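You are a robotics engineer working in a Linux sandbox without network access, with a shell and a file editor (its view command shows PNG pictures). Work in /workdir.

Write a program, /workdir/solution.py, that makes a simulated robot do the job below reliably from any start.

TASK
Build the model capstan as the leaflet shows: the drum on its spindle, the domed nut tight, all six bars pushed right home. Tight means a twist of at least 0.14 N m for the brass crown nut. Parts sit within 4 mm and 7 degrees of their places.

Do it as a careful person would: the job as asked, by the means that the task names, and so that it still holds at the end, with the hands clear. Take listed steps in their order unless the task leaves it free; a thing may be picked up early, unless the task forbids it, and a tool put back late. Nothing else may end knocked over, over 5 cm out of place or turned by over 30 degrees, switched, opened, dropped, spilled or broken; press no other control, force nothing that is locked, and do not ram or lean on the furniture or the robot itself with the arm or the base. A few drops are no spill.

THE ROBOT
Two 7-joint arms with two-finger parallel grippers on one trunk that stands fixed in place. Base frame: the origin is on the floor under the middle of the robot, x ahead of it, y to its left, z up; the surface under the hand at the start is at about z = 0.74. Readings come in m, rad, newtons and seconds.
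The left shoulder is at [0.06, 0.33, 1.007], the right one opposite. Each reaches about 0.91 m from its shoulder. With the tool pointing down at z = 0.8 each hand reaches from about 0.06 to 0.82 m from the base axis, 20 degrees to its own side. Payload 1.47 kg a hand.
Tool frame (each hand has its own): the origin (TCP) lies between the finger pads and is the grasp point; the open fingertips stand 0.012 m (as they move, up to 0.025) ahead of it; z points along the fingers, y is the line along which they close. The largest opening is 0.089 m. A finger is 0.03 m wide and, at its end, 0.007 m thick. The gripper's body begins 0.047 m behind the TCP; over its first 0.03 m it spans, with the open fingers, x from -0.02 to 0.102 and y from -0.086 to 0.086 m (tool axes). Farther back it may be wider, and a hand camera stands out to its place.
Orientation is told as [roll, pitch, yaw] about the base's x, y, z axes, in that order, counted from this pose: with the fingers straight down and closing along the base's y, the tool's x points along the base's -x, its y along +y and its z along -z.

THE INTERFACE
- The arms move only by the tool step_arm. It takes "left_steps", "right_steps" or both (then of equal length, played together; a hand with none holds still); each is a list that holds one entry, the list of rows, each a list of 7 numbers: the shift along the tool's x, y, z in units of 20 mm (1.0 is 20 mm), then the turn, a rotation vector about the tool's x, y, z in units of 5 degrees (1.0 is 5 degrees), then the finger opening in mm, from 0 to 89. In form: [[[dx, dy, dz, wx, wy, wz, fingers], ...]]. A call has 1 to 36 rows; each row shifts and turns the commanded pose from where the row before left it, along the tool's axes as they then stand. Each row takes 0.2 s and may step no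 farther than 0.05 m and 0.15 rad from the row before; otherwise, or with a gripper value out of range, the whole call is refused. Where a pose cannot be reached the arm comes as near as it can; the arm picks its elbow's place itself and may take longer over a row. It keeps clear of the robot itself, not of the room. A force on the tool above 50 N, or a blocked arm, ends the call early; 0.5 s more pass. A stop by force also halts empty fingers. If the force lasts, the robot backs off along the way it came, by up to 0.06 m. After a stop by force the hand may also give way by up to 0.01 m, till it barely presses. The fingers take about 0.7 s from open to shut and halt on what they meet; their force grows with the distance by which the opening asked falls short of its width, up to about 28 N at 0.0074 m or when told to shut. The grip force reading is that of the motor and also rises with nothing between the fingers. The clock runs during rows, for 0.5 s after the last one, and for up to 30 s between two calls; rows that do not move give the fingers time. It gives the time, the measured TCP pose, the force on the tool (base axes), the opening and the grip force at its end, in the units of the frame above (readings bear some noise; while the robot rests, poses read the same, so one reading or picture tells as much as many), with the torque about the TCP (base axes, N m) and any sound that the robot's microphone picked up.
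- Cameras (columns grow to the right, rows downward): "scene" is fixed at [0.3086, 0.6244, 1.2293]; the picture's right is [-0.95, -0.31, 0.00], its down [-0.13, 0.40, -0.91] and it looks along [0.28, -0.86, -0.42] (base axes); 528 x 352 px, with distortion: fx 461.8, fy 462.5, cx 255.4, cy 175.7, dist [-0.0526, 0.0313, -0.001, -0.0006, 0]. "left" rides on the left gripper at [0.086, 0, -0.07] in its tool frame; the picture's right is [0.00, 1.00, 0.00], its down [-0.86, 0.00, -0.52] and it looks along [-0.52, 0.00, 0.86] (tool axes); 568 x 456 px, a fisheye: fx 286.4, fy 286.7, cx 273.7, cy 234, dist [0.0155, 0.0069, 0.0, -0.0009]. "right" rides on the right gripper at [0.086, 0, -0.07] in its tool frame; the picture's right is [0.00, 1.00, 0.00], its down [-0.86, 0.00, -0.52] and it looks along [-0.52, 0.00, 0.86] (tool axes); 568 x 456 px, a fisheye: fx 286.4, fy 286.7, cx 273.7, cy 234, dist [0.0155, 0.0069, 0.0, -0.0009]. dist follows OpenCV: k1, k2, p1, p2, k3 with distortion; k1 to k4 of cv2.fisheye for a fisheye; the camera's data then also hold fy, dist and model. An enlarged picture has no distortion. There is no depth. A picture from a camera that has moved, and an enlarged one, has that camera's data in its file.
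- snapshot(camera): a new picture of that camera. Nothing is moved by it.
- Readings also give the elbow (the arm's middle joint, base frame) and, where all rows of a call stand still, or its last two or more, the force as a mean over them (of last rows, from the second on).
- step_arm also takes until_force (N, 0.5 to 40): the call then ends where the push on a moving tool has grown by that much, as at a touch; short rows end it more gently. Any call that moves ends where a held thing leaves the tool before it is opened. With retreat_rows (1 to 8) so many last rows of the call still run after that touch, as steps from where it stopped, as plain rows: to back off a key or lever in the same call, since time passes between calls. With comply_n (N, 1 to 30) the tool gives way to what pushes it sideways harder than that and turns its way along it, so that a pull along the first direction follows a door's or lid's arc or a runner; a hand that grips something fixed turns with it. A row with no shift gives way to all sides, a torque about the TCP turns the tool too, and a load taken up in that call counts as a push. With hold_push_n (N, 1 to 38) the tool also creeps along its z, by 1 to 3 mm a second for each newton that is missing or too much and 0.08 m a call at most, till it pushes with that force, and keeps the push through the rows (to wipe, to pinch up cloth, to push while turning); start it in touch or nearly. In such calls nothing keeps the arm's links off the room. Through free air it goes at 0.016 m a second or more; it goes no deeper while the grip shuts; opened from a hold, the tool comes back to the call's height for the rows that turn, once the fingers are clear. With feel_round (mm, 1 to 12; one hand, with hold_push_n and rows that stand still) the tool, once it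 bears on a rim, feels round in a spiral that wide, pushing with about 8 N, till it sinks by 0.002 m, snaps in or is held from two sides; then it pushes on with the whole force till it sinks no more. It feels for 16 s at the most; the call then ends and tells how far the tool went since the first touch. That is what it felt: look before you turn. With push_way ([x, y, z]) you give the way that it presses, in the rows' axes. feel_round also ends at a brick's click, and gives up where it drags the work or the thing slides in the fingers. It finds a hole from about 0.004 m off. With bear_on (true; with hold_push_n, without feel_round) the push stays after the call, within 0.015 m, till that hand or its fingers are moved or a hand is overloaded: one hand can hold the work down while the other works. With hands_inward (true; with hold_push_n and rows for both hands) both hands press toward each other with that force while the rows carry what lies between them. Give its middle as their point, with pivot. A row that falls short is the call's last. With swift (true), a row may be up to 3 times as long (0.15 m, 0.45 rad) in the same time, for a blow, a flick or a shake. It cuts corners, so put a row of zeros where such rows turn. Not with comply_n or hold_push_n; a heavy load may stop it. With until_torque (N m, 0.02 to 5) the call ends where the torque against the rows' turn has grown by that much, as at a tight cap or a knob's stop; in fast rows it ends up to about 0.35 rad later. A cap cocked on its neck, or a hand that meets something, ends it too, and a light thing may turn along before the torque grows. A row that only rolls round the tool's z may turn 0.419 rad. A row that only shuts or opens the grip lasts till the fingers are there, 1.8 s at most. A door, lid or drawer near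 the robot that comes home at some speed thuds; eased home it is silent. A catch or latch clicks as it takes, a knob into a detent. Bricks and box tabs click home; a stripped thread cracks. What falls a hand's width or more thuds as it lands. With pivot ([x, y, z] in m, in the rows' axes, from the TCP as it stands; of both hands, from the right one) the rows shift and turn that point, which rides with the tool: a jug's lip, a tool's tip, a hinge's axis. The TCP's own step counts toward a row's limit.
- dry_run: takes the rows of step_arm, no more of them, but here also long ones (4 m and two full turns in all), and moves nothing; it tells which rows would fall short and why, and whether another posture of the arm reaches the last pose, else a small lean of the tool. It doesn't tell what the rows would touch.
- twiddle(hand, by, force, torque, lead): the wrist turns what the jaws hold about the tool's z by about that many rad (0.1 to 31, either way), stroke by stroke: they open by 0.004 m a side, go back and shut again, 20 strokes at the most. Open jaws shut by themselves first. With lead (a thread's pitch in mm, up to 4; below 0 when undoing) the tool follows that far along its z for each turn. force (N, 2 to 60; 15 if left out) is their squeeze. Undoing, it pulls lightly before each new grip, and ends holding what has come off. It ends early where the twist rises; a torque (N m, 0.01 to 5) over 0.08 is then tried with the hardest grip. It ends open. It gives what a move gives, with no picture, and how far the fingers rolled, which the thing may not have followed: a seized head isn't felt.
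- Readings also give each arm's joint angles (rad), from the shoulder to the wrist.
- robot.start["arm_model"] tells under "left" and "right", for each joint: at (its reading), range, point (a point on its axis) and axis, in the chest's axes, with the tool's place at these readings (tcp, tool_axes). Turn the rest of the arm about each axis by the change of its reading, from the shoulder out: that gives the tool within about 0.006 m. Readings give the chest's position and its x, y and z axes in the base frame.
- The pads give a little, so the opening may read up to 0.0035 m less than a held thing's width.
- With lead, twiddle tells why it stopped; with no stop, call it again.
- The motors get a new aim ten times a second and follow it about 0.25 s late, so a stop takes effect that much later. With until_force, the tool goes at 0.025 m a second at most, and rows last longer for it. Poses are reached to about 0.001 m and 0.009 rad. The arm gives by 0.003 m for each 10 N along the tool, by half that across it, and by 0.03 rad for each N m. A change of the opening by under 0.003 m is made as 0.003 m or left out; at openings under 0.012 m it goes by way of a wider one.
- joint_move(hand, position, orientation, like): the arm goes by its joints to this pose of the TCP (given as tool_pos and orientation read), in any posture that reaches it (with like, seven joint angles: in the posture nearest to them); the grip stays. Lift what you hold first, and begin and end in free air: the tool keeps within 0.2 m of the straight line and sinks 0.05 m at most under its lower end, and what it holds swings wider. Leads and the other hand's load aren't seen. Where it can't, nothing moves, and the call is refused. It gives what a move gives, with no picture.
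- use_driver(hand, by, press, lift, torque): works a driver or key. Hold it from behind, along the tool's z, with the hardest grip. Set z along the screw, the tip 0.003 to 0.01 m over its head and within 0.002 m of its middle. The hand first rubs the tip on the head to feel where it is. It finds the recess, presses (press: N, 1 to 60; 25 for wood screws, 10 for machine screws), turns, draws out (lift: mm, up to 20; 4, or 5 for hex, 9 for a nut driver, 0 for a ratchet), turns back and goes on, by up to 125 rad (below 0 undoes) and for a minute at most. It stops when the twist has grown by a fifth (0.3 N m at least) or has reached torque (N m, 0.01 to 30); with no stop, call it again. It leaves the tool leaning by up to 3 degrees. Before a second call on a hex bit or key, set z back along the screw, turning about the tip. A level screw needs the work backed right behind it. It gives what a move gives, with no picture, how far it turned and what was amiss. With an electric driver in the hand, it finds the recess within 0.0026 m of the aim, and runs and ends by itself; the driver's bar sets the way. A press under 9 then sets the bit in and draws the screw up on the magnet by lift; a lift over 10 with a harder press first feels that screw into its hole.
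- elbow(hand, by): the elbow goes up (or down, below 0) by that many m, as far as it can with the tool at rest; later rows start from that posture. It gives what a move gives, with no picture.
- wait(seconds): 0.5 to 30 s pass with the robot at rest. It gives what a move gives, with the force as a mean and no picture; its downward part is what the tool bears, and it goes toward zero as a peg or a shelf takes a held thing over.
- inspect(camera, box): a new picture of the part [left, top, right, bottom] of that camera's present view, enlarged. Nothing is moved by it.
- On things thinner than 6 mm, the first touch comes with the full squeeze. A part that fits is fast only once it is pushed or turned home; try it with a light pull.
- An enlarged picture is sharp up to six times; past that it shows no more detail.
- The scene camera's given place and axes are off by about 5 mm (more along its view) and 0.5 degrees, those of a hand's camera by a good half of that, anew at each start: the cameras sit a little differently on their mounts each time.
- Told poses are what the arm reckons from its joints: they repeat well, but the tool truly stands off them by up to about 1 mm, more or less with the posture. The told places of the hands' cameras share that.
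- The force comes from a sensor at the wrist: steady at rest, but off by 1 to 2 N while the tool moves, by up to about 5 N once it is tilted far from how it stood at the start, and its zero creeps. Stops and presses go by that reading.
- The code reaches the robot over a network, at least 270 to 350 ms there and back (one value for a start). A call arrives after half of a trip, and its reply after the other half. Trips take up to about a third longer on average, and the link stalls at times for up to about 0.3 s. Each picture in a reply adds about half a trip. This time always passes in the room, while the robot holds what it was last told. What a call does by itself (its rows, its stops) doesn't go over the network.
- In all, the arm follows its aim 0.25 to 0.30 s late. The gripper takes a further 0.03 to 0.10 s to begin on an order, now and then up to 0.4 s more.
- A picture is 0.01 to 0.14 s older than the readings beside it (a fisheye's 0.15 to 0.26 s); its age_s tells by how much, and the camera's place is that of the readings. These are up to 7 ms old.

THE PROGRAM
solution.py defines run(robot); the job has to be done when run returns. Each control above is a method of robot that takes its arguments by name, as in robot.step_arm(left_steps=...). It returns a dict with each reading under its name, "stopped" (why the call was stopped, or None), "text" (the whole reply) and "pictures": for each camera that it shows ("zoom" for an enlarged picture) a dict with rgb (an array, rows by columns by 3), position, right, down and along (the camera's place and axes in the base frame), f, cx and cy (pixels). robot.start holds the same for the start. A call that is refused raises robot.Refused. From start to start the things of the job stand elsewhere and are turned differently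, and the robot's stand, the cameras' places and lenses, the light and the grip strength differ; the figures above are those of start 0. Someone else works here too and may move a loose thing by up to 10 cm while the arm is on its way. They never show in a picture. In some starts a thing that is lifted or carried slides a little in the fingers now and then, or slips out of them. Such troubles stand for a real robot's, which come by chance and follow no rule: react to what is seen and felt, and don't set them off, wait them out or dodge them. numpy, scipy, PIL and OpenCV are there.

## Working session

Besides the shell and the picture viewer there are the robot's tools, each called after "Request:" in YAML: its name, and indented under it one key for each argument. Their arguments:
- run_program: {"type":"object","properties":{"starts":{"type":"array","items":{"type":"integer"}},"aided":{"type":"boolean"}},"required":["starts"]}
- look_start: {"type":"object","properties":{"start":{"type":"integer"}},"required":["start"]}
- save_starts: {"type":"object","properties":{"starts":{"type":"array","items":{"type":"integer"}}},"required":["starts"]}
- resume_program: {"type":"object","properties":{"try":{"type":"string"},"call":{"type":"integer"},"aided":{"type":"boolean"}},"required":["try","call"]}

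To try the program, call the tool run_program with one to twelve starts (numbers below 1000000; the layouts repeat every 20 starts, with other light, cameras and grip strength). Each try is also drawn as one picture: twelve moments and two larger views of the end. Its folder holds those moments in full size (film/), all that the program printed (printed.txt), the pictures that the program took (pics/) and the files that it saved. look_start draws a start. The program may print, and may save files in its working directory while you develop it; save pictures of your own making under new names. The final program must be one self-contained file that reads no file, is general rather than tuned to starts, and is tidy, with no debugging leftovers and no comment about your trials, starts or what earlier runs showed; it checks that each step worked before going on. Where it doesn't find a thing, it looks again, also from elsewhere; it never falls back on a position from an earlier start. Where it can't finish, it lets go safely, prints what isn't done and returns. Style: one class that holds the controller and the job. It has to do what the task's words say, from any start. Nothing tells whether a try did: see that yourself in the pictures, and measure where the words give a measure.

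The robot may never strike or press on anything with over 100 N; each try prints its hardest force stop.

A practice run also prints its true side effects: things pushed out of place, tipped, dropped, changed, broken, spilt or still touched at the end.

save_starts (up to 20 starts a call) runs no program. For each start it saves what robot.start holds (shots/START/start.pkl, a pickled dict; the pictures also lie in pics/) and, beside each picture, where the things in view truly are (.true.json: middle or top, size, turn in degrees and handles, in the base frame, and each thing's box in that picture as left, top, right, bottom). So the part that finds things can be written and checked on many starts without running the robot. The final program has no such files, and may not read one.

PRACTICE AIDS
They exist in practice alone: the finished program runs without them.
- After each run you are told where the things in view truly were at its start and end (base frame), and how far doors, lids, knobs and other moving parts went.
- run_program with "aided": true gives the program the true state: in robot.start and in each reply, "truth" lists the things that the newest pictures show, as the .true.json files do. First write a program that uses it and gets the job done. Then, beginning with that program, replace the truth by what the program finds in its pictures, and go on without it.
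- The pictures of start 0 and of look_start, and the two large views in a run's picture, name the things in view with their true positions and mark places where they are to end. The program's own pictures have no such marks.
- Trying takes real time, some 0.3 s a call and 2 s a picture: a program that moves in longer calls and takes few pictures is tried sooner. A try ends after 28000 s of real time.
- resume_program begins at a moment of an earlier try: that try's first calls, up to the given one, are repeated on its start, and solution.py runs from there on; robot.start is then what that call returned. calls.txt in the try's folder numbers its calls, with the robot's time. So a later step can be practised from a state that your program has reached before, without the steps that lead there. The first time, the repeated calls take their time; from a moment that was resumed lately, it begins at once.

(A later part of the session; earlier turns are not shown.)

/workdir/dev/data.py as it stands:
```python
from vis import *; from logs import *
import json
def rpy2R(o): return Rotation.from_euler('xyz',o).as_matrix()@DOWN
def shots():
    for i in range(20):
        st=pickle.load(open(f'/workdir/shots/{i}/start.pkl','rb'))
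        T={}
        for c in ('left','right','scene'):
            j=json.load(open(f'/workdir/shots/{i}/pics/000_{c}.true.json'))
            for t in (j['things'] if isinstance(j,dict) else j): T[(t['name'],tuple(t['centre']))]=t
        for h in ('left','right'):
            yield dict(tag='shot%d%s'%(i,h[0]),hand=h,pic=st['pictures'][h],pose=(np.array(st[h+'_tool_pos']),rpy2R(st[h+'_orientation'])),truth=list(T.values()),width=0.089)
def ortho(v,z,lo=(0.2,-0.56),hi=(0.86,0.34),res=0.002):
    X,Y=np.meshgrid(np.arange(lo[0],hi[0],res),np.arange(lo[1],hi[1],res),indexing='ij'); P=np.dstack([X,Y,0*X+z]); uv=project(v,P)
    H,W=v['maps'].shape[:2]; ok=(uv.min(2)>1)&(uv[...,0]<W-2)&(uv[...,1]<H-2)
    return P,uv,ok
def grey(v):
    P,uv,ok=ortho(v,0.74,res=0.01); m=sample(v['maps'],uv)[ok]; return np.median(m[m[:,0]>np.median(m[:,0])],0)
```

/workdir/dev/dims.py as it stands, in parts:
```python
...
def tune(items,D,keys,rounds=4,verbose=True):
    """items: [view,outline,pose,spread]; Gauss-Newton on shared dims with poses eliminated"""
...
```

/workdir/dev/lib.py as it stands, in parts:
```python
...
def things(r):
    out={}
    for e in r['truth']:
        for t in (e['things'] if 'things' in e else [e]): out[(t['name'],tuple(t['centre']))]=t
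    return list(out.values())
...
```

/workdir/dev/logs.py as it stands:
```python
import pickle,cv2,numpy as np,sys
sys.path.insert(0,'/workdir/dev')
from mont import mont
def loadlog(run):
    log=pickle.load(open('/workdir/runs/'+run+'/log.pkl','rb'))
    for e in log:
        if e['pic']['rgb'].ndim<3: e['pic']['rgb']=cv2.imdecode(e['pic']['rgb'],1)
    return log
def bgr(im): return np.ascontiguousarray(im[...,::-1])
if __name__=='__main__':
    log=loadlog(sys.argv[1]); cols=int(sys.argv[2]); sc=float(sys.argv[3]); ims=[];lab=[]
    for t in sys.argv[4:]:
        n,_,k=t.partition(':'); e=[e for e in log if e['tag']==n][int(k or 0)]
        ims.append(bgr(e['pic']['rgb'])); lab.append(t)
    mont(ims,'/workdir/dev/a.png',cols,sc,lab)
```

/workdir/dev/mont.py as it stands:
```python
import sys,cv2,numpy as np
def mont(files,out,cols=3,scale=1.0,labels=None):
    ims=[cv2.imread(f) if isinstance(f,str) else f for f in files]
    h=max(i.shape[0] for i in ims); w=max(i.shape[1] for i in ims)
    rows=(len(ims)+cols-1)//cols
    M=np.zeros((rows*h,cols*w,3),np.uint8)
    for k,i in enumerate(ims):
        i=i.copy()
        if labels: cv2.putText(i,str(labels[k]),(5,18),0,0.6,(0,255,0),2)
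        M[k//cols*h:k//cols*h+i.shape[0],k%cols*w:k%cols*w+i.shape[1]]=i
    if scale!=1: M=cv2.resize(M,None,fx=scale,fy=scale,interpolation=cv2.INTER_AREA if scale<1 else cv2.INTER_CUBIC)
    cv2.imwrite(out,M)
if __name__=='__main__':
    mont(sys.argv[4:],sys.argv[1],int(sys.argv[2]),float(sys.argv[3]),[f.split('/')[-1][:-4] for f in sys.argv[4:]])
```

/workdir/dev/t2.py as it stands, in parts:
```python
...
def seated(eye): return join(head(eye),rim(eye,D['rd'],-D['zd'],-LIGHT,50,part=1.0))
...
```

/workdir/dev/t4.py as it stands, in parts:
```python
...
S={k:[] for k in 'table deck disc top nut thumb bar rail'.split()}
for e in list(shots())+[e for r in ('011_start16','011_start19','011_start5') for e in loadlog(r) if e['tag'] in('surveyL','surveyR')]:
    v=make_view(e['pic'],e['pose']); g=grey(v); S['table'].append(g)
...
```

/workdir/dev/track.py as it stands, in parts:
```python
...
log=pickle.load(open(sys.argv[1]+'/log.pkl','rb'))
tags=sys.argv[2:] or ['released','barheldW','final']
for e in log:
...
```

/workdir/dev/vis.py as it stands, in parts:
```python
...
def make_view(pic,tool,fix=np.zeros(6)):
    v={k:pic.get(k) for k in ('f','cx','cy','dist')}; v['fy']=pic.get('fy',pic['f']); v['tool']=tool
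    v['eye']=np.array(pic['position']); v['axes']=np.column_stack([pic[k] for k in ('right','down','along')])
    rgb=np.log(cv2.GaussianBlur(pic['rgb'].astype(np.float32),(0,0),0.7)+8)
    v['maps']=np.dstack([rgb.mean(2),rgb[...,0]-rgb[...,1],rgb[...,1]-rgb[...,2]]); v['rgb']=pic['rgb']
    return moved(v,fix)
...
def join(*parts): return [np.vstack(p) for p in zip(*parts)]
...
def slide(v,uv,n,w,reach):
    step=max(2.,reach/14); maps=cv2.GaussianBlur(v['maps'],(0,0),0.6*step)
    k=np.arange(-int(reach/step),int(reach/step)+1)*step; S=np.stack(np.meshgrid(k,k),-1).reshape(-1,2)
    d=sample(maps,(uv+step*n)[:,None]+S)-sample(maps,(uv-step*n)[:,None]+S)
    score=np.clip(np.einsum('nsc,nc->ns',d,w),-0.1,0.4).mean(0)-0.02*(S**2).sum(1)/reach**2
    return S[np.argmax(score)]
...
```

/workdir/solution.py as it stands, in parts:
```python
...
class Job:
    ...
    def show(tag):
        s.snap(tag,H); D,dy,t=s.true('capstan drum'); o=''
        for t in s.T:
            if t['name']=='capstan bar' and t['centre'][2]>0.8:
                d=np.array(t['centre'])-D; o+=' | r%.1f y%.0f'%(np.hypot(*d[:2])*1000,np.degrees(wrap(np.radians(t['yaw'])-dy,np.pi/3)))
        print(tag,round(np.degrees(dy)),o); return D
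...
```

```bash
cd /workdir/dev; cat > ctl.py <<'E'
"""Builds the model capstan: drum on the spindle, crown nut tight, six bars pushed home.

The left hand mounts the drum; the right hand does the nut and the bars, and turns the drum by
each new bar to bring the next socket round. Parts are found by colour in the hand cameras' wide
pictures and then measured, on the table and in the fingers, by fitting their outlines to enlarged
pictures. A pose is a pair (position, axes) in the base frame; lengths are in m, angles in rad.
"""
import cv2
import numpy as np
from scipy.spatial.transform import Rotation

LEFT, RIGHT = "left", "right"
UP = np.array([0.0, 0.0, 1.0])
LEVEL = np.eye(3)
FINGERS_DOWN = np.diag([-1.0, 1.0, -1.0])
LIGHT, RED, YELLOW = np.eye(3)  # the channels of a view's colour maps

SHOULDER = {LEFT: np.array([0.06, 0.33, 1.007]), RIGHT: np.array([0.06, -0.33, 1.007])}
REACH = 0.703  # from the shoulder, on the level, with the fingers straight down
POSTURE = {LEFT: [0.6, 0, 0, 1.9, 0, 1.2, -2.3], RIGHT: [0, 0, 0, 1.8, 0, 1.3, 1.5]}
LOOKOUTS = {  # x, y and yaw of the hand for wide pictures
    LEFT: [(0.48, 0.06, 0.2), (0.58, 0.10, 1.0), (0.36, 0.16, 0.2), (0.50, -0.05, 0.3)],
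    RIGHT: [(0.55, -0.32, 1.57), (0.45, -0.10, 1.57), (0.40, -0.25, 0.6), (0.62, -0.15, 1.9),
            (0.42, -0.42, 1.2)],
}
PARKING = {LEFT: (0.36, 0.27, 0.2), RIGHT: (0.55, -0.32, 1.57)}
HIGH = 1.0  # height of the hands at lookouts and when parked

TABLE = 0.74
SEAT = TABLE + 0.029  # top of the black disc that the drum stands on
SPINDLE_TIP = TABLE + 0.116
DRUM_RADIUS, DRUM_HEIGHT = 0.029, 0.076
SOCKET = SEAT + 0.0637  # height of the sockets' middles
NUT_TIGHT = SEAT + DRUM_HEIGHT + 0.001  # underside of the nut when it is run down
NUT_TWIST = 0.22
BAR_HALF = 0.055
BAR_HOME = 0.066  # from the drum's axis to the middle of a bar that is right home
SIXTH = np.pi / 3

MAP_STEP = 0.002
MAP = np.stack(np.meshgrid(np.arange(0.16, 0.90, MAP_STEP), np.arange(-0.58, 0.40, MAP_STEP), [0.0],
                           indexing="ij"), -1)[:, :, 0]


def turn(vector):
    return Rotation.from_rotvec(vector).as_matrix()


def turn_between(first, second):
    """The rotation vector, in the first axes, that leads to the second axes."""
    return Rotation.from_matrix(first.T @ second).as_rotvec()


def tool_axes(yaw, pitch=0.0, roll=0.0):
    return Rotation.from_euler("xyz", [roll, pitch, yaw]).as_matrix() @ FINGERS_DOWN


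def heading(angle):
    return np.array([np.cos(angle), np.sin(angle), 0.0])


def bearing(vector):
    return np.arctan2(vector[1], vector[0])


def span(vector):
    return np.hypot(vector[0], vector[1])


def at(point, z):
    return np.array([point[0], point[1], z])


def wrap(angle, period=2 * np.pi):
    return (angle + period / 2) % period - period / 2


def ramp(value, low, high):
    return np.clip((value - low) / (high - low), 0, 1)


def ring(radius, z, angles):
    return np.column_stack([radius * np.cos(angles), radius * np.sin(angles), np.full(len(angles), z)])


def compose(outer, inner):
    return outer[0] + outer[1] @ inner[0], outer[1] @ inner[1]


def invert(pose):
    return -pose[1].T @ pose[0], pose[1].T


class CapstanBuilder:
    """The controller and the job. A step that goes wrong raises RuntimeError and is tried again."""

    def __init__(self, robot):
        self.robot = robot
        self.now = dict(robot.start)
        self.aim = {hand: self.pose(hand) for hand in SHOULDER}
        self.opening = {hand: 89.0 for hand in SHOULDER}
        self.mount_error = {hand: np.zeros(6) for hand in SHOULDER}
        self.calibrated = set()
        self.lens = {hand: self.as_view(hand, robot.start["pictures"][hand]) for hand in SHOULDER}
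        self.in_hand = {}  # the pose of what a hand holds, in its tool frame
        self.picked_at = {}
        self.axis = None  # the middle of the disc's top
        self.planks = 0.0
        self.loose_bars = []

    # ---------------------------------------------------------------- pictures

    def as_view(self, hand, picture):
        """A picture as maps of log brightness, redness and yellowness, with its camera."""
        rgb = np.log(cv2.GaussianBlur(picture["rgb"].astype(np.float32), (0, 0), 0.7) + 8)
        view = {
            "maps": np.dstack([rgb.mean(2), rgb[..., 0] - rgb[..., 1], rgb[..., 1] - rgb[..., 2]]),
            "eye": np.array(picture["position"]),
            "axes": np.column_stack([picture[name] for name in ("right", "down", "along")]),
            "focus": np.array([picture["f"], picture.get("fy", picture["f"])]),
            "middle": np.array([picture["cx"], picture["cy"]]),
            "fisheye": picture["dist"] if picture.get("model") == "fisheye" else None,
            "tool": self.pose(hand),
        }
        return self.remounted(view, self.mount_error[hand])

    @staticmethod
    def remounted(view, error):
        """The view with its camera shifted and turned on the hand by these six numbers."""
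        axes = view["tool"][1]
        return {**view, "eye": view["eye"] + axes @ error[:3], "axes": turn(axes @ error[3:]) @ view["axes"]}

    @staticmethod
    def project(view, points):
        local = (points - view["eye"]) @ view["axes"]
        if view["fisheye"] is None:
            scale = 1 / np.maximum(local[..., 2], 1e-4)
        else:
            radius = np.hypot(local[..., 0], local[..., 1]) + 1e-12
            angle = np.arctan2(radius, local[..., 2])
            scale = angle * np.polyval([*view["fisheye"][::-1], 1], angle ** 2) / radius
        return view["middle"] + view["focus"] * local[..., :2] * scale[..., None]

    @staticmethod
    def within(view, pixels):
        return np.all((pixels > 3) & (pixels < np.array(view["maps"].shape[1::-1]) - 4), axis=-1)

    @staticmethod
    def sample(maps, pixels):
        grid = pixels.astype(np.float32).reshape(len(pixels), -1, 2)
        values = cv2.remap(maps, grid, None, cv2.INTER_LINEAR, borderMode=cv2.BORDER_REPLICATE)
        return values.reshape(pixels.shape[:-1] + (3,))

    def look(self, hand):
        return self.as_view(hand, self.read(self.robot.snapshot(camera=hand))["pictures"][hand])

    def zoom(self, hand, outline, pose, margin=0.012):
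        """An enlarged picture of the thing that is expected at this pose."""
        lens = self.lens[hand]
        place, axes = compose(compose(lens["tool"], invert(self.pose(hand))), pose)
        points = outline(axes.T @ (lens["eye"] - place))[0] @ axes.T + place
        pixels = self.project(lens, points[:, None] + margin * np.vstack([LEVEL, -LEVEL])).reshape(-1, 2)
        size = np.array(lens["maps"].shape[1::-1])
        side = int(np.clip(np.ptp(pixels, axis=0).max(), 95, size.min()))
        corner = np.clip((pixels.min(0) + pixels.max(0) - side) / 2, 0, size - side).astype(int)
        reply = self.robot.inspect(camera=hand, box=[*corner.tolist(), *(corner + side).tolist()])
        return self.as_view(hand, self.read(reply)["pictures"]["zoom"])

    # ---------------------------------------------------------------- outlines
    # Given the eye's place in a part's own frame, an outline lists points on the part's visible
    # edges, a second point just along each edge, and the colour that is stronger on its left.

    @staticmethod
    def rim(eye, radius, z, colour, share=0.9):
        """The side of a circle round the z axis that faces the eye."""
        half = share * np.arccos(min(1.0, radius / max(span(eye), 1e-6)))
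        angles = bearing(eye) + np.linspace(-half, half, 36)
        return np.array([ring(radius, z, angles), ring(radius, z, angles + 0.01), np.tile(colour, (36, 1))])

    @staticmethod
    def silhouette(eye, corners, colour, count):
        """The border of the convex body with these corners."""
        rays = corners - eye
        ahead = rays.mean(0) / np.linalg.norm(rays.mean(0))
        right = np.cross(ahead, LEVEL[np.argmin(np.abs(ahead))])
        flat = rays @ np.column_stack([right, np.cross(ahead, right)]) / (rays @ ahead)[:, None]
        order = cv2.convexHull((1000 * flat).astype(np.float32), clockwise=True, returnPoints=False).ravel()
        order = np.append(order, order[0])
        way = np.append(0, np.cumsum(np.linalg.norm(np.diff(flat[order], axis=0), axis=1)))
        stops = (np.arange(count) + 0.5) / count
        points = [np.column_stack([np.interp(stops + step, way / way[-1], c) for c in corners[order].T])
                  for step in (0, 1e-4)]
        return np.array([*points, np.tile(colour, (count, 1))])

    def turned(self, eye, profile, colour, count=80):
        """The border of a convex body with this profile (radius, z) round the z axis."""
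        angles = np.arange(48) * np.pi / 24
        return self.silhouette(eye, np.vstack([ring(*level, angles) for level in profile]), colour, count)

    def head_outline(self, eye):
        bands = [self.rim(eye, DRUM_RADIUS, z, side * YELLOW)
                 for z, side in ((0.0541, 1), (0.0586, -1), (0.0690, 1), (0.0737, -1))]
        top = self.turned(eye, [(DRUM_RADIUS, 0.0737), (0.0285, 0.0757)], RED)
        return np.hstack([*bands, top[:, top[0, :, :2] @ eye[:2] < 0]])

    def drum_outline(self, eye):
        return np.hstack([self.head_outline(eye), self.rim(eye, 0.0272, 0, -LIGHT)])

    def capstan_outline(self, eye):
        """The drum's head over the disc, as they stand when the drum is seated."""
        return np.hstack([self.head_outline(eye), self.rim(eye, 0.0347, -0.0024, -LIGHT, 1.0)])

    def disc_outline(self, eye):
        return self.turned(eye, [(0.0347, -0.0024), (0.0347, 0)], -LIGHT)

    def nut_outline(self, eye):
        dome = [(0.0128 * np.cos(a), 0.0067 + 0.0106 * np.sin(a)) for a in np.linspace(0, np.pi / 2, 10)]
        return self.turned(eye, [(0.0127, 0), *dome], YELLOW)

    def flat_nut_outline(self, eye):
        return self.turned(eye, [(0.0125, 0), (0.0125, 0.016)], YELLOW)

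    def bar_outline(self, eye):
        signs = np.array([(x, y, z) for x in (-1, 1) for y in (-1, 1) for z in (-1, 1)])
        corners = np.vstack([signs * (BAR_HALF - 0.002, 0.0052, 0.005), signs * (BAR_HALF, 0.0039, 0.0038)])
        border = self.silhouette(eye, corners, YELLOW + 0.3 * LIGHT, 120)
        ends = border[:, np.abs(border[0, :, 0]) > BAR_HALF - 0.0021]
        return np.hstack([border, ends, ends])

    # ---------------------------------------------------------------- fitting

    def lay(self, view, outline, pose):
        """The outline's points that fall in the picture, with pixel, normal and colour."""
        place, axes = pose
        points, onward, colours = outline(axes.T @ (view["eye"] - place))
        pixels = self.project(view, points @ axes.T + place)
        along = self.project(view, onward @ axes.T + place) - pixels
        normals = along[:, ::-1] * (1, -1) / (np.linalg.norm(along, axis=1)[:, None] + 1e-12)
        seen = self.within(view, pixels)
        return points[seen], pixels[seen], normals[seen], colours[seen]

    def best_shift(self, view, pixels, normals, colours, reach):
        """The shift of a whole outline, within so many pixels, that meets the most edges."""
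        step = max(2.0, reach / 14)
        maps = cv2.GaussianBlur(view["maps"], (0, 0), 0.6 * step)
        steps = np.arange(-int(reach / step), int(reach / step) + 1) * step
        shifts = np.stack(np.meshgrid(steps, steps), -1).reshape(-1, 2)
        left, right = [self.sample(maps, (pixels + side * step * normals)[:, None] + shifts) for side in (1, -1)]
        score = np.clip(np.einsum("nsc,nc->ns", left - right, colours), -0.1, 0.4).mean(0)
        return shifts[np.argmax(score - 0.02 * (shifts ** 2).sum(1) / reach ** 2)]

    def nearest_edges(self, view, pixels, normals, colours, reach):
        """For each point, the distance along its normal to the likeliest edge, and that edge's weight."""
        steps = np.arange(-reach - 4.0, reach + 5)
        lines = pixels[:, None] + steps[:, None] * normals[:, None]
        sideways = (normals[:, ::-1] * (2, -2))[:, None]
        values = sum(self.sample(view["maps"], lines + side * sideways) for side in (-1, 0, 1)) / 3
        kernel = np.array([[-0.15, -0.4, -0.45, 0, 0.45, 0.4, 0.15]])
        slope = cv2.filter2D(np.einsum("nsc,nc->ns", values, colours), -1, kernel)[:, 3:-3]
        before, here, after, steps = slope[:, :-2], slope[:, 1:-1], slope[:, 2:], steps[4:-4]
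        peaks = (here >= before) & (here > after) & (here > 0.05)
        best = np.arange(len(pixels)), np.argmax(peaks * np.abs(here) ** 0.5 * 0.5 ** (steps / reach) ** 2, 1)
        fine = 0.5 * (before - after)[best] / np.minimum((before - 2 * here + after)[best], -1e-6)
        return steps[best[1]] + np.clip(fine, -0.5, 0.5), peaks[best] * ramp(here[best], 0, 0.2)

    def fit(self, views, outline, pose, spread, search=0.012, mount_spread=(0,) * 6):
        """Fits an outline to pictures, from a guessed pose that may be off by about spread.

        spread holds three shifts and three turns in the part's axes; mount_spread frees the camera's
        place on the hand too. Returns the pose, the share of the outline that lies on edges, and the
        camera's correction.
        """
        spread = np.array([*spread, *mount_spread], float)
        free = np.diag(spread)[spread > 0]

        def state(guess):
            change = guess @ free
            return compose(pose, (change[:3], turn(change[3:6]))), [self.remounted(v, change[6:]) for v in views]

        def misses(guess, marks):
            (place, axes), moved = state(guess)
            return np.concatenate([((self.project(view, points @ axes.T + place) - edges) * normals).sum(1)
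                                   for view, (points, edges, normals) in zip(moved, marks)])

        guess, unit = np.zeros(len(free)), np.eye(len(free))
        for reach in (None, 10, 6, 4, 3):
            trial, moved = state(guess)
            marks, weights = [], []
            for view in moved:
                points, pixels, normals, colours = self.lay(view, outline, trial)
                if len(points) < 20:
                    return pose, 0.0, np.zeros(6)
                if reach:
                    offsets, weight = self.nearest_edges(view, pixels, normals, colours, reach)
                else:
                    wide = search * view["focus"][0] / np.linalg.norm(trial[0] - view["eye"])
                    offsets = normals @ self.best_shift(view, pixels, normals, colours, wide)
                    weight = np.full(len(points), 0.01)
                marks.append((points, pixels + offsets[:, None] * normals, normals))
                weights.append(weight)
            weights, miss = np.concatenate(weights), misses(guess, marks)
            slopes = np.column_stack([(misses(guess + 1e-3 * e, marks) - miss) / 1e-3 for e in unit])
            step = np.zeros(len(free))
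            for scale in (reach or 1e4) / np.arange(1, 5):
                trust = slopes.T * weights / (1 + ((miss + slopes @ step) / scale) ** 2) ** 2 / 4
                step = np.linalg.solve(trust @ slopes + unit, -trust @ miss - guess)
            guess = guess + step
        share = np.mean(weights * (np.abs(miss + slopes @ step) < 2))
        return state(guess)[0], share, (guess @ free)[6:]

    def socket_angle(self, view, axis):
        """The direction of the drum's sockets, modulo a sixth of a turn, and how plainly they show."""
        angles = bearing(view["eye"] - axis) + np.radians(np.arange(-70, 70, 0.25))
        wall = np.array([ring(DRUM_RADIUS, SOCKET + z, angles) for z in np.linspace(-0.003, 0.003, 7)])
        light = self.sample(view["maps"], self.project(view, wall + at(axis, 0)))[..., 0].mean(0)
        rise = np.convolve(light, np.repeat([1, 0, -1], [8, 3, 8]) / 8, "same")
        rise[:10] = rise[-10:] = 0
        half = int(np.degrees(np.arcsin(0.0055 / DRUM_RADIUS)) * 4)
        edges = np.clip(np.roll(rise, -half), 0, 0.8) ** 0.5 * np.clip(-np.roll(rise, half), 0, 0.8) ** 0.5
        edges[:half] = edges[-half:] = 0
        score = np.bincount(np.arange(len(angles)) % 240, edges)
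        score = np.convolve(np.tile(score, 3), np.ones(5) / 5, "same")[240:480]
        return angles[np.argmax(score)], score.max()

    # ---------------------------------------------------------------- finding

    def from_above(self, view, z):
        """A wide picture redrawn on the level z of the map, in colours relative to the table's."""
        pixels = self.project(view, MAP + z * UP)
        rays = (MAP + z * UP - view["eye"]) @ view["tool"][1]
        seen = self.within(view, pixels) & (rays[..., 2] > -0.45 * rays[..., 0])
        colours = self.sample(view["maps"], pixels)
        shown = colours[::4, ::4][seen[::4, ::4]]
        table = np.median(shown[shown[:, 0] >= np.median(shown[:, 0])], axis=0)
        return np.moveaxis((colours - table) * seen[..., None], -1, 0).astype(np.float32)

    @staticmethod
    def ring_mean(image, inner, outer):
        steps = np.arange(-int(outer / MAP_STEP), int(outer / MAP_STEP) + 1) * MAP_STEP
        radius = np.hypot(*np.meshgrid(steps, steps))
        kernel = ((radius >= inner) & (radius <= outer)).astype(np.float32)
        return cv2.filter2D(image, -1, kernel / kernel.sum(), borderType=cv2.BORDER_CONSTANT)

    @staticmethod
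    def peaks(score, least, apart, most):
        """The map cells where a score peaks, best first."""
        score, cells = score.copy(), []
        while score.max() > least and len(cells) < most:
            cells.append(np.unravel_index(np.argmax(score), score.shape))
            score[np.linalg.norm(MAP - MAP[cells[-1]], axis=-1) < apart] = least
        return cells

    def spot_base(self, view):
        """Places where a wooden deck surrounds something that is not wood."""
        light, red, yellow = self.from_above(view, SEAT)
        wood = ramp(yellow, 0.1, 0.22) * ramp(red, 0.5, 0.35) * ramp(light, -0.9, -0.6)
        score = (self.ring_mean(wood, 0.042, 0.08) - self.ring_mean(wood, 0, 0.03)
                 - 0.5 * self.ring_mean(wood, 0.12, 0.135))
        return [(at(MAP[cell], SEAT), LEVEL) for cell in self.peaks(score, 0.3, 0.06, 2)]

    def spot_drum(self, view, foot=TABLE):
        """Places of a round red top at the height of the standing drum's."""
        red = ramp(self.from_above(view, foot + DRUM_HEIGHT)[1], 0.3, 0.5)
        score = self.ring_mean(red, 0, 0.026) - self.ring_mean(red, 0.033, 0.042)
        return [(at(MAP[cell], foot), LEVEL) for cell in self.peaks(score, 0.3, 0.04, 3)]

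    def spot_nut(self, view):
        """Places of small round brass things."""
        _, red, yellow = self.from_above(view, TABLE + 0.009)
        brass = ramp(yellow - red, 0.15, 0.4) * ramp(yellow, 0.35, 0.6)
        score = self.ring_mean(brass, 0, 0.011) - self.ring_mean(brass, 0.019, 0.026)
        return [(at(MAP[cell], TABLE), LEVEL) for cell in self.peaks(score, 0.25, 0.025, 5)]

    def spot_bars(self, view):
        """Poses of pale wooden strips of a bar's length and width."""
        z = TABLE + 0.017
        light, _, yellow = self.from_above(view, z)
        wood = np.clip(yellow, -0.05, 0.4) + 0.3 * np.clip(light, -0.6, 0.3)
        side = int(np.hypot(*wood.shape))
        best, yaw = np.zeros_like(wood), np.zeros_like(wood)
        for degrees in range(0, 180, 5):
            warp = cv2.getRotationMatrix2D((wood.shape[1] / 2, wood.shape[0] / 2), degrees, 1)
            warp[:, 2] += (side - np.array(wood.shape[::-1])) / 2
            piece = cv2.blur(cv2.warpAffine(wood, warp, (side, side)), (13, 3))
            ridge = piece - np.maximum(np.roll(piece, 6, 0), np.roll(piece, -6, 0))
            parts = [np.roll(ridge, shift, 1) for shift in (-20, -7, 7, 20)]
            beyond = np.maximum(np.roll(ridge, 35, 1), np.roll(ridge, -35, 1)).clip(0)
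            score = (np.mean(parts, 0) + np.min(parts, 0) - beyond) / 2
            score = cv2.warpAffine(score, warp, wood.shape[::-1], flags=cv2.INTER_LINEAR | cv2.WARP_INVERSE_MAP)
            yaw[score > best] = np.radians(90 - degrees)
            best = np.maximum(best, score)
        return [(at(MAP[cell], z), turn(yaw[cell] * UP)) for cell in self.peaks(best, 0.1, 0.03, 10)]

    # ---------------------------------------------------------------- motion

    def read(self, reply):
        self.now.update(reply)
        return reply

    def pose(self, hand):
        roll, pitch, yaw = self.now[hand + "_orientation"]
        return np.array(self.now[hand + "_tool_pos"]), tool_axes(yaw, pitch, roll)
E
cat > off.py <<'E'
from ctl import *
from data import shots
from logs import *
import time
class Fake(CapstanBuilder):
    def __init__(s): s.mount_error={h:np.zeros(6) for h in SHOULDER}
    def pose(s,h): return s._p
    def v(s,e):
        s._p=e['pose']; v=s.as_view(e['hand'],e['pic']); v['rgb']=e['pic']['rgb']; return v
    def draw(s,v,outline,pose,g=0.7):
        im=np.ascontiguousarray((255*(v['rgb'][...,::-1]/255.)**g).astype(np.uint8)); a,uv,n,w=s.lay(v,outline,pose)
        if len(a)==0: return im
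        off,wt=s.nearest_edges(v,uv,n,w,3)
        for p,o,k in zip(uv,off,wt): cv2.circle(im,tuple(np.int32(p*16)),20,(0,255,0) if k>.3 and abs(o)<2 else (255,0,255),-1,cv2.LINE_AA,4)
        return im
F=Fake()
def tr(e,name): return [t for t in e['truth'] if t['name']==name]
BASE,DRUM,NUT,BAR='planked capstan base','capstan drum','brass crown nut','capstan bar'
E
cat > t5.py <<'E'
from off import *
for e in list(shots())+[e for r in ('011_start16','011_start19','011_start5') for e in loadlog(r) if e['tag'] in('surveyL','surveyR')]:
    v=F.v(e); o=e['tag']; t0=time.time()
    for name,f in ((BASE,F.spot_base),(DRUM,F.spot_drum),(NUT,F.spot_nut),(BAR,F.spot_bars)):
        if name==BAR and e['hand']=='left' or name==DRUM and e['hand']=='right': continue
        T=tr(e,name); o+=' | '+name.split()[-1]
        for p,R in f(v):
            t=min(T,key=lambda t:span(p-t['centre'])); d=span(p-t['centre'])
            o+=' %d'%(d*1000) if d<0.03 else ' x'
            if name==BAR and d<0.03: o+='/%d'%np.degrees(wrap(bearing(R[:,0])-np.radians(t['yaw']),np.pi))
    print(o)
print(time.time()-t0)
E
python t5.py
```

```text
shot0l | base 4 x | drum 8 x | nut x x 4 x
shot0r | base 7 x | nut x 4 | bar 4/2 4/2 2/1 2/-1 2/1 x 0/0 x x x
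shot1l | base 7 x | drum 8 x x | nut x x 3 x
shot1r | base 7 x | nut x x 4 x x | bar 3/2 2/2 1/1 1/1 1/0 3/-1 x x x x
shot2l | base 10 | drum 14 x | nut 4 x x
shot2r | base 9 | nut 9 x | bar 3/3 1/-1 3/2 3/0 x x x x x x
shot3l | base 4 | drum 3 x | nut x x 1 x
shot3r | base 13 | nut 10 x x x | bar 4/1 1/0 0/1 2/-1 3/-2 2/-1 x x x x
shot4l | base 7 x | drum 14 x x | nut x 2 x x x
shot4r | base 10 | nut 7 x x x | bar 3/1 3/1 3/0 1/0 2/-1 1/-2 x x x x
shot5l | base 4 x | drum 9 x | nut x x 10 x x
shot5r | base 11 x | nut 3 x | bar 2/2 0/1 0/1 2/2 0/0 2/-1 x x x 28/83
shot6l | base 1 x | drum 5 x x | nut x 3 x x
shot6r | base 8 | nut 6 x x x | bar 3/0 3/1 1/-2 1/0 4/1 2/-1 x x x x
shot7l | base 7 x | drum 4 | nut x x 3
shot7r | base 6 | nut 3 x x x | bar 3/-1 0/-1 1/2 2/-2 2/0 2/0 x x x x
shot8l | base 7 x | drum 10 x | nut x 5 x x
shot8r | base 3 x | nut 2 x x x x | bar 2/-1 2/-1 x x 2/2 4/0 4/-2 4/0 x x
shot9l | base 8 | drum 16 x x | nut 5 x x x x
shot9r | base 21 x | nut 9 x x x x | bar 4/1 3/1 4/0 4/0 6/2 3/-1 x x x x
shot10l | base 5 x | drum 4 x | nut x x 2 x
shot10r | base 8 x | nut 9 x | bar 11/0 9/-2 10/2 10/-1 13/-1 10/0 x x 20/-7 19/5
shot11l | base 4 x | drum 2 x x | nut 2 x x
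shot11r | base 6 | nut 2 x x x | bar 2/-2 1/-2 1/1 2/-3 1/0 4/-1 x x x x
shot12l | base 5 x | drum 3 x x | nut x x 2 x
shot12r | base 9 | nut x 3 x x x | bar 2/1 1/0 0/-3 0/0 0/-1 1/-2 x x x x
shot13l | base 7 | drum 9 x | nut 3 x x x x
shot13r | base 7 | nut 5 x x x x | bar 3/-1 3/-1 3/0 2/-2 2/-2 x x 2/0 x x
shot14l | base 8 x | drum 6 x | nut x x 1 x x
shot14r | base 7 x | nut 5 x x | bar 3/-3 3/-3 2/0 3/0 3/-1 4/-2 x x x 29/82
shot15l | base 7 x | drum 7 x | nut x x 2
shot15r | base 5 | nut 3 x x | bar 2/1 0/1 0/0 0/0 x 2/-1 x x x x
shot16l | base 5 | drum 1 x x | nut x x 2
shot16r | base 16 | nut 23 x | bar 0/2 4/-1 2/3 2/-2 1/0 3/0 x x x x
shot17l | base 4 | drum 3 x x | nut 4 x x x x
shot17r | base 5 | nut x x 2 x x | bar 6/-1 6/0 7/0 7/-2 9/-1 x x 14/0 x x
shot18l | base 6 x | drum 3 x x | nut x x 0 x x
shot18r | base 6 | nut 6 x x | bar 3/-1 2/-2 4/1 4/1 5/0 4/-1 x x x x
shot19l | base 5 | drum 2 x x | nut 2 x x x
shot19r | base 22 x | nut 4 x x x x | bar 2/0 2/0 2/0 1/1 2/-1 3/-1 x x x x
surveyR | base 9 x | nut 10 x x x | bar 1/0 1/3 3/2 1/0 2/-1 1/2 x x x x
surveyL | base 9 | drum 3 x x | nut x x 2 x
surveyR | base 8 x | nut 12 x x x | bar 2/0 2/0 5/-1 5/-1 4/1 4/0 x x x x
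surveyL | base 4 | drum 0 x | nut 2 x
surveyR | base 12 | nut 9 x x x | bar 2/0 2/1 2/-1 0/2 3/-2 4/1 x x x x
surveyL | base 4 x | drum 12 x | nut x x x
0.1487424373626709
```

```bash
cd /workdir/dev; cat > t6.py <<'E'
from off import *
Q={}
for e in list(shots())+[e for r in ('011_start16','011_start19','011_start5') for e in loadlog(r) if e['tag'] in('surveyL','surveyR')]:
    v=F.v(e)
    for name,f,o,sp in ((BASE,F.spot_base,F.disc_outline,[.01,.01,.002,0,0,0]),(DRUM,F.spot_drum,F.drum_outline,[.01,.01,.002,0,0,0]),(NUT,F.spot_nut,F.nut_outline,[.01,.01,.002,0,0,0]),(BAR,F.spot_bars,F.bar_outline,[.01,.01,.006,0,0,0.1])):
        if name==BAR and e['hand']=='left' or name==DRUM and e['hand']=='right': continue
        T=tr(e,name)
        for p in f(v):
            p,q,_=F.fit([v],o,p,sp,0.012); d=min(span(p[0]-t['centre']) for t in T)
            Q.setdefault((name,d<0.02),[]).append(q)
for k in sorted(Q): print(k,len(Q[k]),np.percentile(Q[k],[0,5,25,50,75,95,100]).round(2))
for run in ('011_start16','011_start19','011_start5'):
    log=loadlog(run); F.mount_error['right'][:]=0
    es=[e for e in log if e['tag']=='cal']; B=np.array(tr(es[0],DRUM)[0]['centre'])
    p,q,fix=F.fit([F.v(e) for e in es],F.capstan_outline,(at(B,SEAT),LEVEL),[.01,.01,0,0,0,0],0.012,[.0025]*3+[.005]*3); F.mount_error['right']=fix
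    print(run,B,p[0].round(4),round(q,2),(fix*1000).round(1))
    for tag in ('cal','nutdrum','nutdone','released','finalZ'):
        o=tag
        for e in [e for e in log if e['tag']==tag]:
            v=F.v(e); t=tr(e,DRUM)[0]; p,q,_=F.fit([v],F.capstan_outline,(at(t['centre'],SEAT)+[.003,.003,0],LEVEL),[.01,.01,.001,0,0,0])
            a,s=F.socket_angle(v,p[0]); o+=' | %s q%.2f a%.1f s%.2f'%(((p[0]-at(t['centre'],SEAT))*1000).round(1),q,np.degrees(wrap(a-np.radians(t['yaw']),SIXTH)),s)
        print(o)
    for tag,name,out,sp,dz in (('nut',NUT,F.nut_outline,[.01,.01,.001,0,0,0],.0085),('nutheld',NUT,F.nut_outline,[.003,.003,.003,0,0,0],.0085),('bar',BAR,F.bar_outline,[.01,.01,.006,0,.05,.1],0),('barheld',BAR,F.bar_outline,[.005,.001,.004,0,.1,.01],0)):
        o=tag
        for e in [e for e in log if e['tag']==tag]:
            t=min(tr(e,name),key=lambda t:np.linalg.norm(t['centre']-e['pose'][0])); c=t['centre']-dz*UP
            p,q,_=F.fit([F.v(e)],out,(c+[.002,.001,-.002*(tag!='nut')],turn(UP*np.radians(t['yaw']))),sp); o+=' | %s q%.2f'%(((p[0]-c)*1000).round(1),q)+(' %.1f'%np.degrees(p[1][2,0]) if name==BAR else '')
        print(o)
E
python t6.py
```

```text
('brass crown nut', np.False_) 132 [0.35 0.42 0.51 0.59 0.68 0.96 1.  ]
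('brass crown nut', np.True_) 45 [0.6  0.64 0.69 0.79 1.   1.   1.  ]
('capstan bar', np.False_) 92 [0.37 0.52 0.57 0.61 0.64 0.68 0.95]
('capstan bar', np.True_) 138 [0.64 0.78 0.95 0.97 0.98 0.99 0.99]
('capstan drum', np.False_) 33 [0.05 0.07 0.14 0.19 0.23 0.28 0.3 ]
('capstan drum', np.True_) 23 [0.42 0.42 0.49 0.57 0.63 0.71 0.77]
('planked capstan base', np.False_) 25 [0.   0.13 0.17 0.22 0.31 0.39 0.45]
('planked capstan base', np.True_) 45 [0.3  0.74 0.96 0.99 1.   1.   1.  ]
011_start16 [ 0.636 -0.114  0.807] [ 0.636  -0.1142  0.769 ] 0.82 [  6.4  -1.4  -6.5   3.5 -14.    0.4]
cal | [ 0.  -0.2 -0. ] q0.72 a-0.1 s1.11 | [-0.  -0.3  0. ] q0.90 a0.3 s1.01 | [-0.1 -0.1 -0.2] q0.80 a0.2 s1.00
nutdrum | [-0.2 -0.4  0.6] q0.78 a0.0 s1.04
nutdone | [-0.9 -0.7  0.6] q0.78 a0.8 s1.03
released | [0.6 0.2 0.4] q0.41 a3.8 s0.17 | [0.5 0.4 0.5] q0.45 a3.5 s0.15 | [ 0.4 -0.8  0.9] q0.47 a3.2 s0.15 | [0.7 0.1 0.7] q0.48 a3.0 s0.21 | [ 0.7 -0.1  0. ] q0.44 a20.7 s0.18 | [ 0.9 -0.   0.1] q0.43 a-3.1 s0.18
finalZ | [ 1.7 -0.2 -0.4] q0.71 a-21.0 s0.15
nut | [-1.9  1.4  0.8] q0.34
nutheld | [ 0.1  0.1 -0.3] q0.31
bar | [-0.3 -1.4  0.6] q0.86 0.3 | [-0.2 -1.2  1.4] q0.95 -1.6 | [-0.2  0.4  1.7] q0.89 0.2 | [-0.4  0.5  1.7] q0.91 -0.2 | [-0.1  0.4  1.6] q0.88 0.0 | [-0.4 -0.4  1.2] q0.89 -0.2
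barheld | [-1.6 -1.6  1.3] q0.58 -1.8 | [-0.6 -2.1  1.8] q0.64 -1.3 | [-0.4 -2.9  2.1] q0.65 -0.8 | [-0.6 -2.1  2.5] q0.63 -1.5 | [-0.4 -3.1  2.2] q0.64 -1.1 | [-0.4 -2.   2.2] q0.66 -1.6
011_start19 [ 0.701 -0.033  0.807] [ 0.7018 -0.0322  0.769 ] 0.73 [  0.2   0.9  -2.3  -3.6 -10.9  -0.4]
cal | [ 0.9  1.1 -0.4] q0.75 a-0.6 s0.98 | [ 0.8  0.9 -0.2] q0.73 a-1.0 s1.04 | [0.9 0.7 0.3] q0.66 a-0.8 s0.80
nutdrum | [0.6 1.  0.1] q0.62 a0.6 s0.85
nutdone | [1.  1.3 0.6] q0.72 a0.3 s0.90
released | [ 2.7  2.1 -0.4] q0.39 a3.1 s0.18 | [1.6 1.5 0.5] q0.45 a3.8 s0.20 | [1.6 1.1 0.5] q0.49 a3.5 s0.16 | [1.9 1.6 0.3] q0.45 a3.9 s0.21 | [1.6 2.3 0.1] q0.39 a21.7 s0.18 | [2.3 1.9 0.3] q0.48 a3.9 s0.16
finalZ | [ 2.2  1.8 -0.9] q0.62 a-22.1 s0.19
nut | [0.  2.8 0.4] q0.34
nutheld | [3.5 2.3 0.1] q0.20
bar | [ 1.5 -1.2  3.5] q0.90 -0.5 | [ 1.1 -0.7  2.6] q0.85 -1.0 | [ 0.7 -1.2  3.7] q0.88 -0.4 | [ 1.3 -1.4  3.6] q0.93 -0.4 | [ 0.7 -0.1  3.3] q0.92 -0.8 | [1.5 0.3 2.2] q0.90 -1.6
barheld | [ 0.6 -0.6  5.5] q0.63 -5.6 | [ 1.7 -0.3  4.3] q0.63 -5.7 | [ 1.3 -0.5  4.8] q0.62 -5.9 | [ 0.7 -0.6  3.9] q0.57 -4.2 | [ 1.2 -0.9  4.2] q0.58 -4.6 | [ 1.3 -0.3  4.7] q0.57 -5.2
011_start5 [0.456 0.024 0.807] [0.4563 0.0246 0.769 ] 0.81 [ 2.9  0.4 -5.9  0.6 -8.7 -0.2]
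cal | [ 0.2  0.9 -0.3] q0.88 a-0.9 s1.07 | [ 0.4  0.6 -0. ] q0.82 a-1.2 s0.80 | [0.3 0.5 0.1] q0.80 a-1.7 s1.20
nutdrum | [0.2 0.1 0.3] q0.78 a-0.8 s1.02
nutdone | [0.2 0.9 0.7] q0.80 a0.5 s0.90
released | [ 1.1  0.4 -0.2] q0.39 a22.7 s0.13 | [1.3 1.  0.1] q0.42 a19.7 s0.17
finalZ
nut | [0.3 2.  0.3] q0.34
nutheld | [-0.9  2.3  0.1] q0.23
bar | [0.1 0.3 2.3] q0.92 0.4 | [0.  0.5 2. ] q0.93 0.2 | [-0.2  0.4  2.3] q0.94 0.5
barheld | [ 1.2 -0.9  3.7] q0.66 -3.3 | [ 0.8 -0.4  3.8] q0.56 -4.5 | [ 1.  -1.   3.2] q0.60 -2.1
```

```bash
cd /workdir/dev; cat > t7.py <<'E'
from off import *
from scipy.optimize import least_squares
rows=[]; runs=('011_start16','011_start19','011_start5')
for k,run in enumerate(runs):
    for e in loadlog(run):
        tag=e['tag']
        if e['hand']!='right': continue
        if tag in('cal','nutdrum','nutdone','finalZ'): name,out,dz,sp=DRUM,F.capstan_outline,0.038,[.01]*3+[.003,.003,0]
        elif tag in('nut','nutgrip'): name,out,dz,sp=NUT,F.nut_outline,0.0085,[.01]*3+[0]*3
        elif tag in('bar','barheld'): name,out,dz,sp=BAR,F.bar_outline,0,[.01]*3+[0,.003,.03]
        else: continue
        t=min(tr(e,name),key=lambda t:np.linalg.norm(t['centre']-e['pose'][0])); c=t['centre']-dz*UP; v=F.v(e)
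        if name==NUT: c[2]=0.74
        p,q,_=F.fit([v],out,(c,turn(UP*np.radians(t['yaw']))),sp); p,q,_=F.fit([v],out,p,sp,0.002); R=e['pose'][1]
        mid={DRUM:0.06,NUT:0.008,BAR:0}[name]*UP
        rows.append((k,tag,R.T@(p[0]+mid-v['eye']),R.T@(c+mid-v['eye']),q))
kinds={'cal':0,'nutdrum':0,'nutdone':0,'finalZ':0,'nut':1,'nutgrip':1,'bar':2,'barheld':3}
def res(x,show=False):
    o=[]
    for k,tag,m,t,q in rows:
        d=x[6*k:6*k+6]; r=(turn(d[3:]*0.005)@m*(1+x[18+kinds[tag]]*0.02)+d[:3]*0.0025-t)*1000; o+=list(r/0.5)
        if show and k<2: print(k,tag,r.round(1),round(q,2),end=' | ')
    return np.r_[o,x]
s=least_squares(res,np.zeros(22),loss='soft_l1'); res(s.x,True); print()
print((s.x[:18].reshape(3,6)*[2.5,2.5,2.5,5,5,5]).round(1),'scale %',(s.x[18:]*2).round(2), np.sqrt(np.diag(np.linalg.inv(s.jac.T@s.jac)))[18:]*2)
E
python t7.py
```

```text
0 cal [ 0.1 -0.3  1.4] 0.65 | 0 cal [-0.1  0.4  1.2] 0.7 | 0 cal [-0.5  0.3  1. ] 0.66 | 0 nut [-0.8  0.6 -1.5] 0.82 | 0 nutgrip [ 0.1  0.7 -0.7] 0.62 | 0 nutdrum [ 0.  -0.2  0.1] 0.67 | 0 nutdone [1.5 0.4 1.6] 0.7 | 0 bar [-0.2 -0.2  0.3] 0.96 | 0 barheld [ 1.9 -0.3 -5.8] 0.5 | 0 bar [-0.3 -0.3  0.3] 0.97 | 0 barheld [ 1.4  0.3 -5.6] 0.44 | 0 bar [-0.5 -0.3  0.4] 0.96 | 0 barheld [ 0.   0.2 -0.7] 0.57 | 0 bar [-0.4 -0.2 -0.1] 0.97 | 0 barheld [ 0.8  0.2 -4.4] 0.46 | 0 bar [-0.5 -0.3  0.3] 0.96 | 0 barheld [-0.9  0.1  2.5] 0.62 | 0 bar [ 0.4 -0.1  0.4] 0.94 | 0 barheld [-0.1 -0.1 -2.5] 0.49 | 0 finalZ [ 0.9 -0.3 -2. ] 0.63 | 1 cal [0.1 0.9 1. ] 0.74 | 1 cal [0.3 0.3 1.2] 0.7 | 1 cal [1.3 0.  0.9] 0.64 | 1 nut [-5.2 -0.2  5.5] 0.57 | 1 nutgrip [-1.9 -0.4  4.8] 0.43 | 1 nutdrum [0.5 0.2 0.1] 0.61 | 1 nutdone [ 1.6 -0.3 -0.2] 0.71 | 1 bar [ 0.  -0.1  0.9] 0.74 | 1 barheld [-0.1  0.4  2.9] 0.58 | 1 bar [ 0.9 -0.2 -0.1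] 0.85 | 1 barheld [-0.7 -0.4 -0.4] 0.53 | 1 bar [ 1.2  0.1 -0.6] 0.87 | 1 barheld [-0.6 -0.  -0.7] 0.52 | 1 bar [ 1.4 -0.4 -0.5] 0.93 | 1 barheld [-0.6  0.6 -0.6] 0.49 | 1 bar [ 0.3  0.2 -0.6] 0.92 | 1 barheld [-0.6  0.2  0.1] 0.49 | 1 bar [ 0.2 -0.9 -0.3] 0.9 | 1 barheld [-1.  -0.  -0.4] 0.54 | 1 finalZ [-3.2  0.1 -1.2] 0.62 | 
[[  0.4  -2.9  -1.1  -5.5  -1.8   1.3]
 [  0.5   2.1   5.8  -0.1 -31.   -1.7]
 [ -1.4   0.8  -0.4   3.3  -1.6  -2.1]] scale % [-3.55  1.33 -2.73 -0.56] [0.4996304  0.70182507 0.52769972 0.69793291]
```

```bash
cd /workdir/dev; cat > t2.py <<'E'
from dims import *
D=dict(rb=0.029,z0=0.054,z1=0.0583,z2=0.069,z3=0.073,rt=0.027,zt=0.076,rf=0.027,rd=0.035,zd=0.004,rh=0.0055,zh=0.076)
def head(eye):
    A=np.arange(24)*np.pi/12
    return join(*[rim(eye,D['rb'],D['z%d'%i],YELLOW*s) for i,s in enumerate((1,-1,1,-1))],rim(eye,D['rt'],D['zt'],RED,40,np.pi,0.8))
def drum(eye):
    A=np.arange(24)*np.pi/12
    return join(head(eye),rim(eye,D['rf'],0,-LIGHT),(ring(D['rh'],D['zh'],A),ring(D['rh'],D['zh'],A+.01),np.tile(-LIGHT,(24,1))))
def seated(eye): return join(head(eye),rim(eye,D['rd'],-D['zd'],-LIGHT,50,part=1.0))
items=[]
for run in ('011_start16','011_start19','011_start5','010_start19'):
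    for e in loadlog(run):
        if e['tag'] in ('drum','drumheld') or (e['tag'] in ('cal','nutdrum','nutdone') and run[2]=='1'):
            v=make_view(e['pic'],e['pose']); c=tr(e,'capstan drum')
            items.append([v,drum if e['tag'][:4]=='drum' else seated,(c-0.038*UP,np.eye(3)),np.array([.005]*3+[0 if e['tag']!='drumheld' else 0.05]*2+[0]),e['tag'],c-0.038*UP])
tune(items,D,['z0','z1','z2','z3','rt','zt','rf','rd','zd','rh','zh'],12)
for I in items: print(I[4],(I[0]['tool'][1].T@(I[2][0]-I[5])*1000).round(1),end=' | ')
mont([draw(*I[:3]) for I in [items[0],items[3],items[10]]],'a.png',3,0.9)
E
python t2.py
```

```text
[0.8  0.76 0.69 0.68 0.61 0.54 0.73 0.8  0.69 0.63 0.59 0.55 0.47 0.7
 0.87 0.73 0.73 0.7  0.7  0.64 0.77 0.79 0.73]
{'rb': 29.0, 'z0': np.float64(54.34), 'z1': np.float64(58.92), 'z2': np.float64(69.43), 'z3': np.float64(74.09), 'rt': np.float64(27.35), 'zt': np.float64(76.43), 'rf': np.float64(27.31), 'rd': np.float64(34.91), 'zd': np.float64(4.01), 'rh': np.float64(5.17), 'zh': np.float64(77.05)}
drum [-2.8  2.   7.4] | drumheld [-3.4  1.8  5.7] | cal [-4.   1.8  7.5] | cal [-3.6  2.2  7. ] | cal [-3.9  2.3  6.9] | nutdrum [-3.4  2.1  5.4] | nutdone [-3.6  2.9  7.7] | drum [-1.   0.6  1.5] | drumheld [-1.6  0.5  0.5] | cal [ 0.  -1.5  3.5] | cal [ 0.9 -2.7  2.9] | cal [ 2.3 -2.6  1.7] | nutdrum [-0.1 -2.1  4.3] | nutdone [ 0.4 -3.   3.3] | drum [-7.5 -1.7 12. ] | drumheld [-7.8 -2.2  9.6] | cal [-2.6 -0.2  6.9] | cal [-1.8 -1.   6.2] | cal [-1.2 -1.   5.8] | nutdrum [-2.2 -0.5  7.2] | nutdone [-2.7 -1.   7. ] | drum [-1.   0.6  1.5] | drumheld [-1.1 -0.  -0.8] | 
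```

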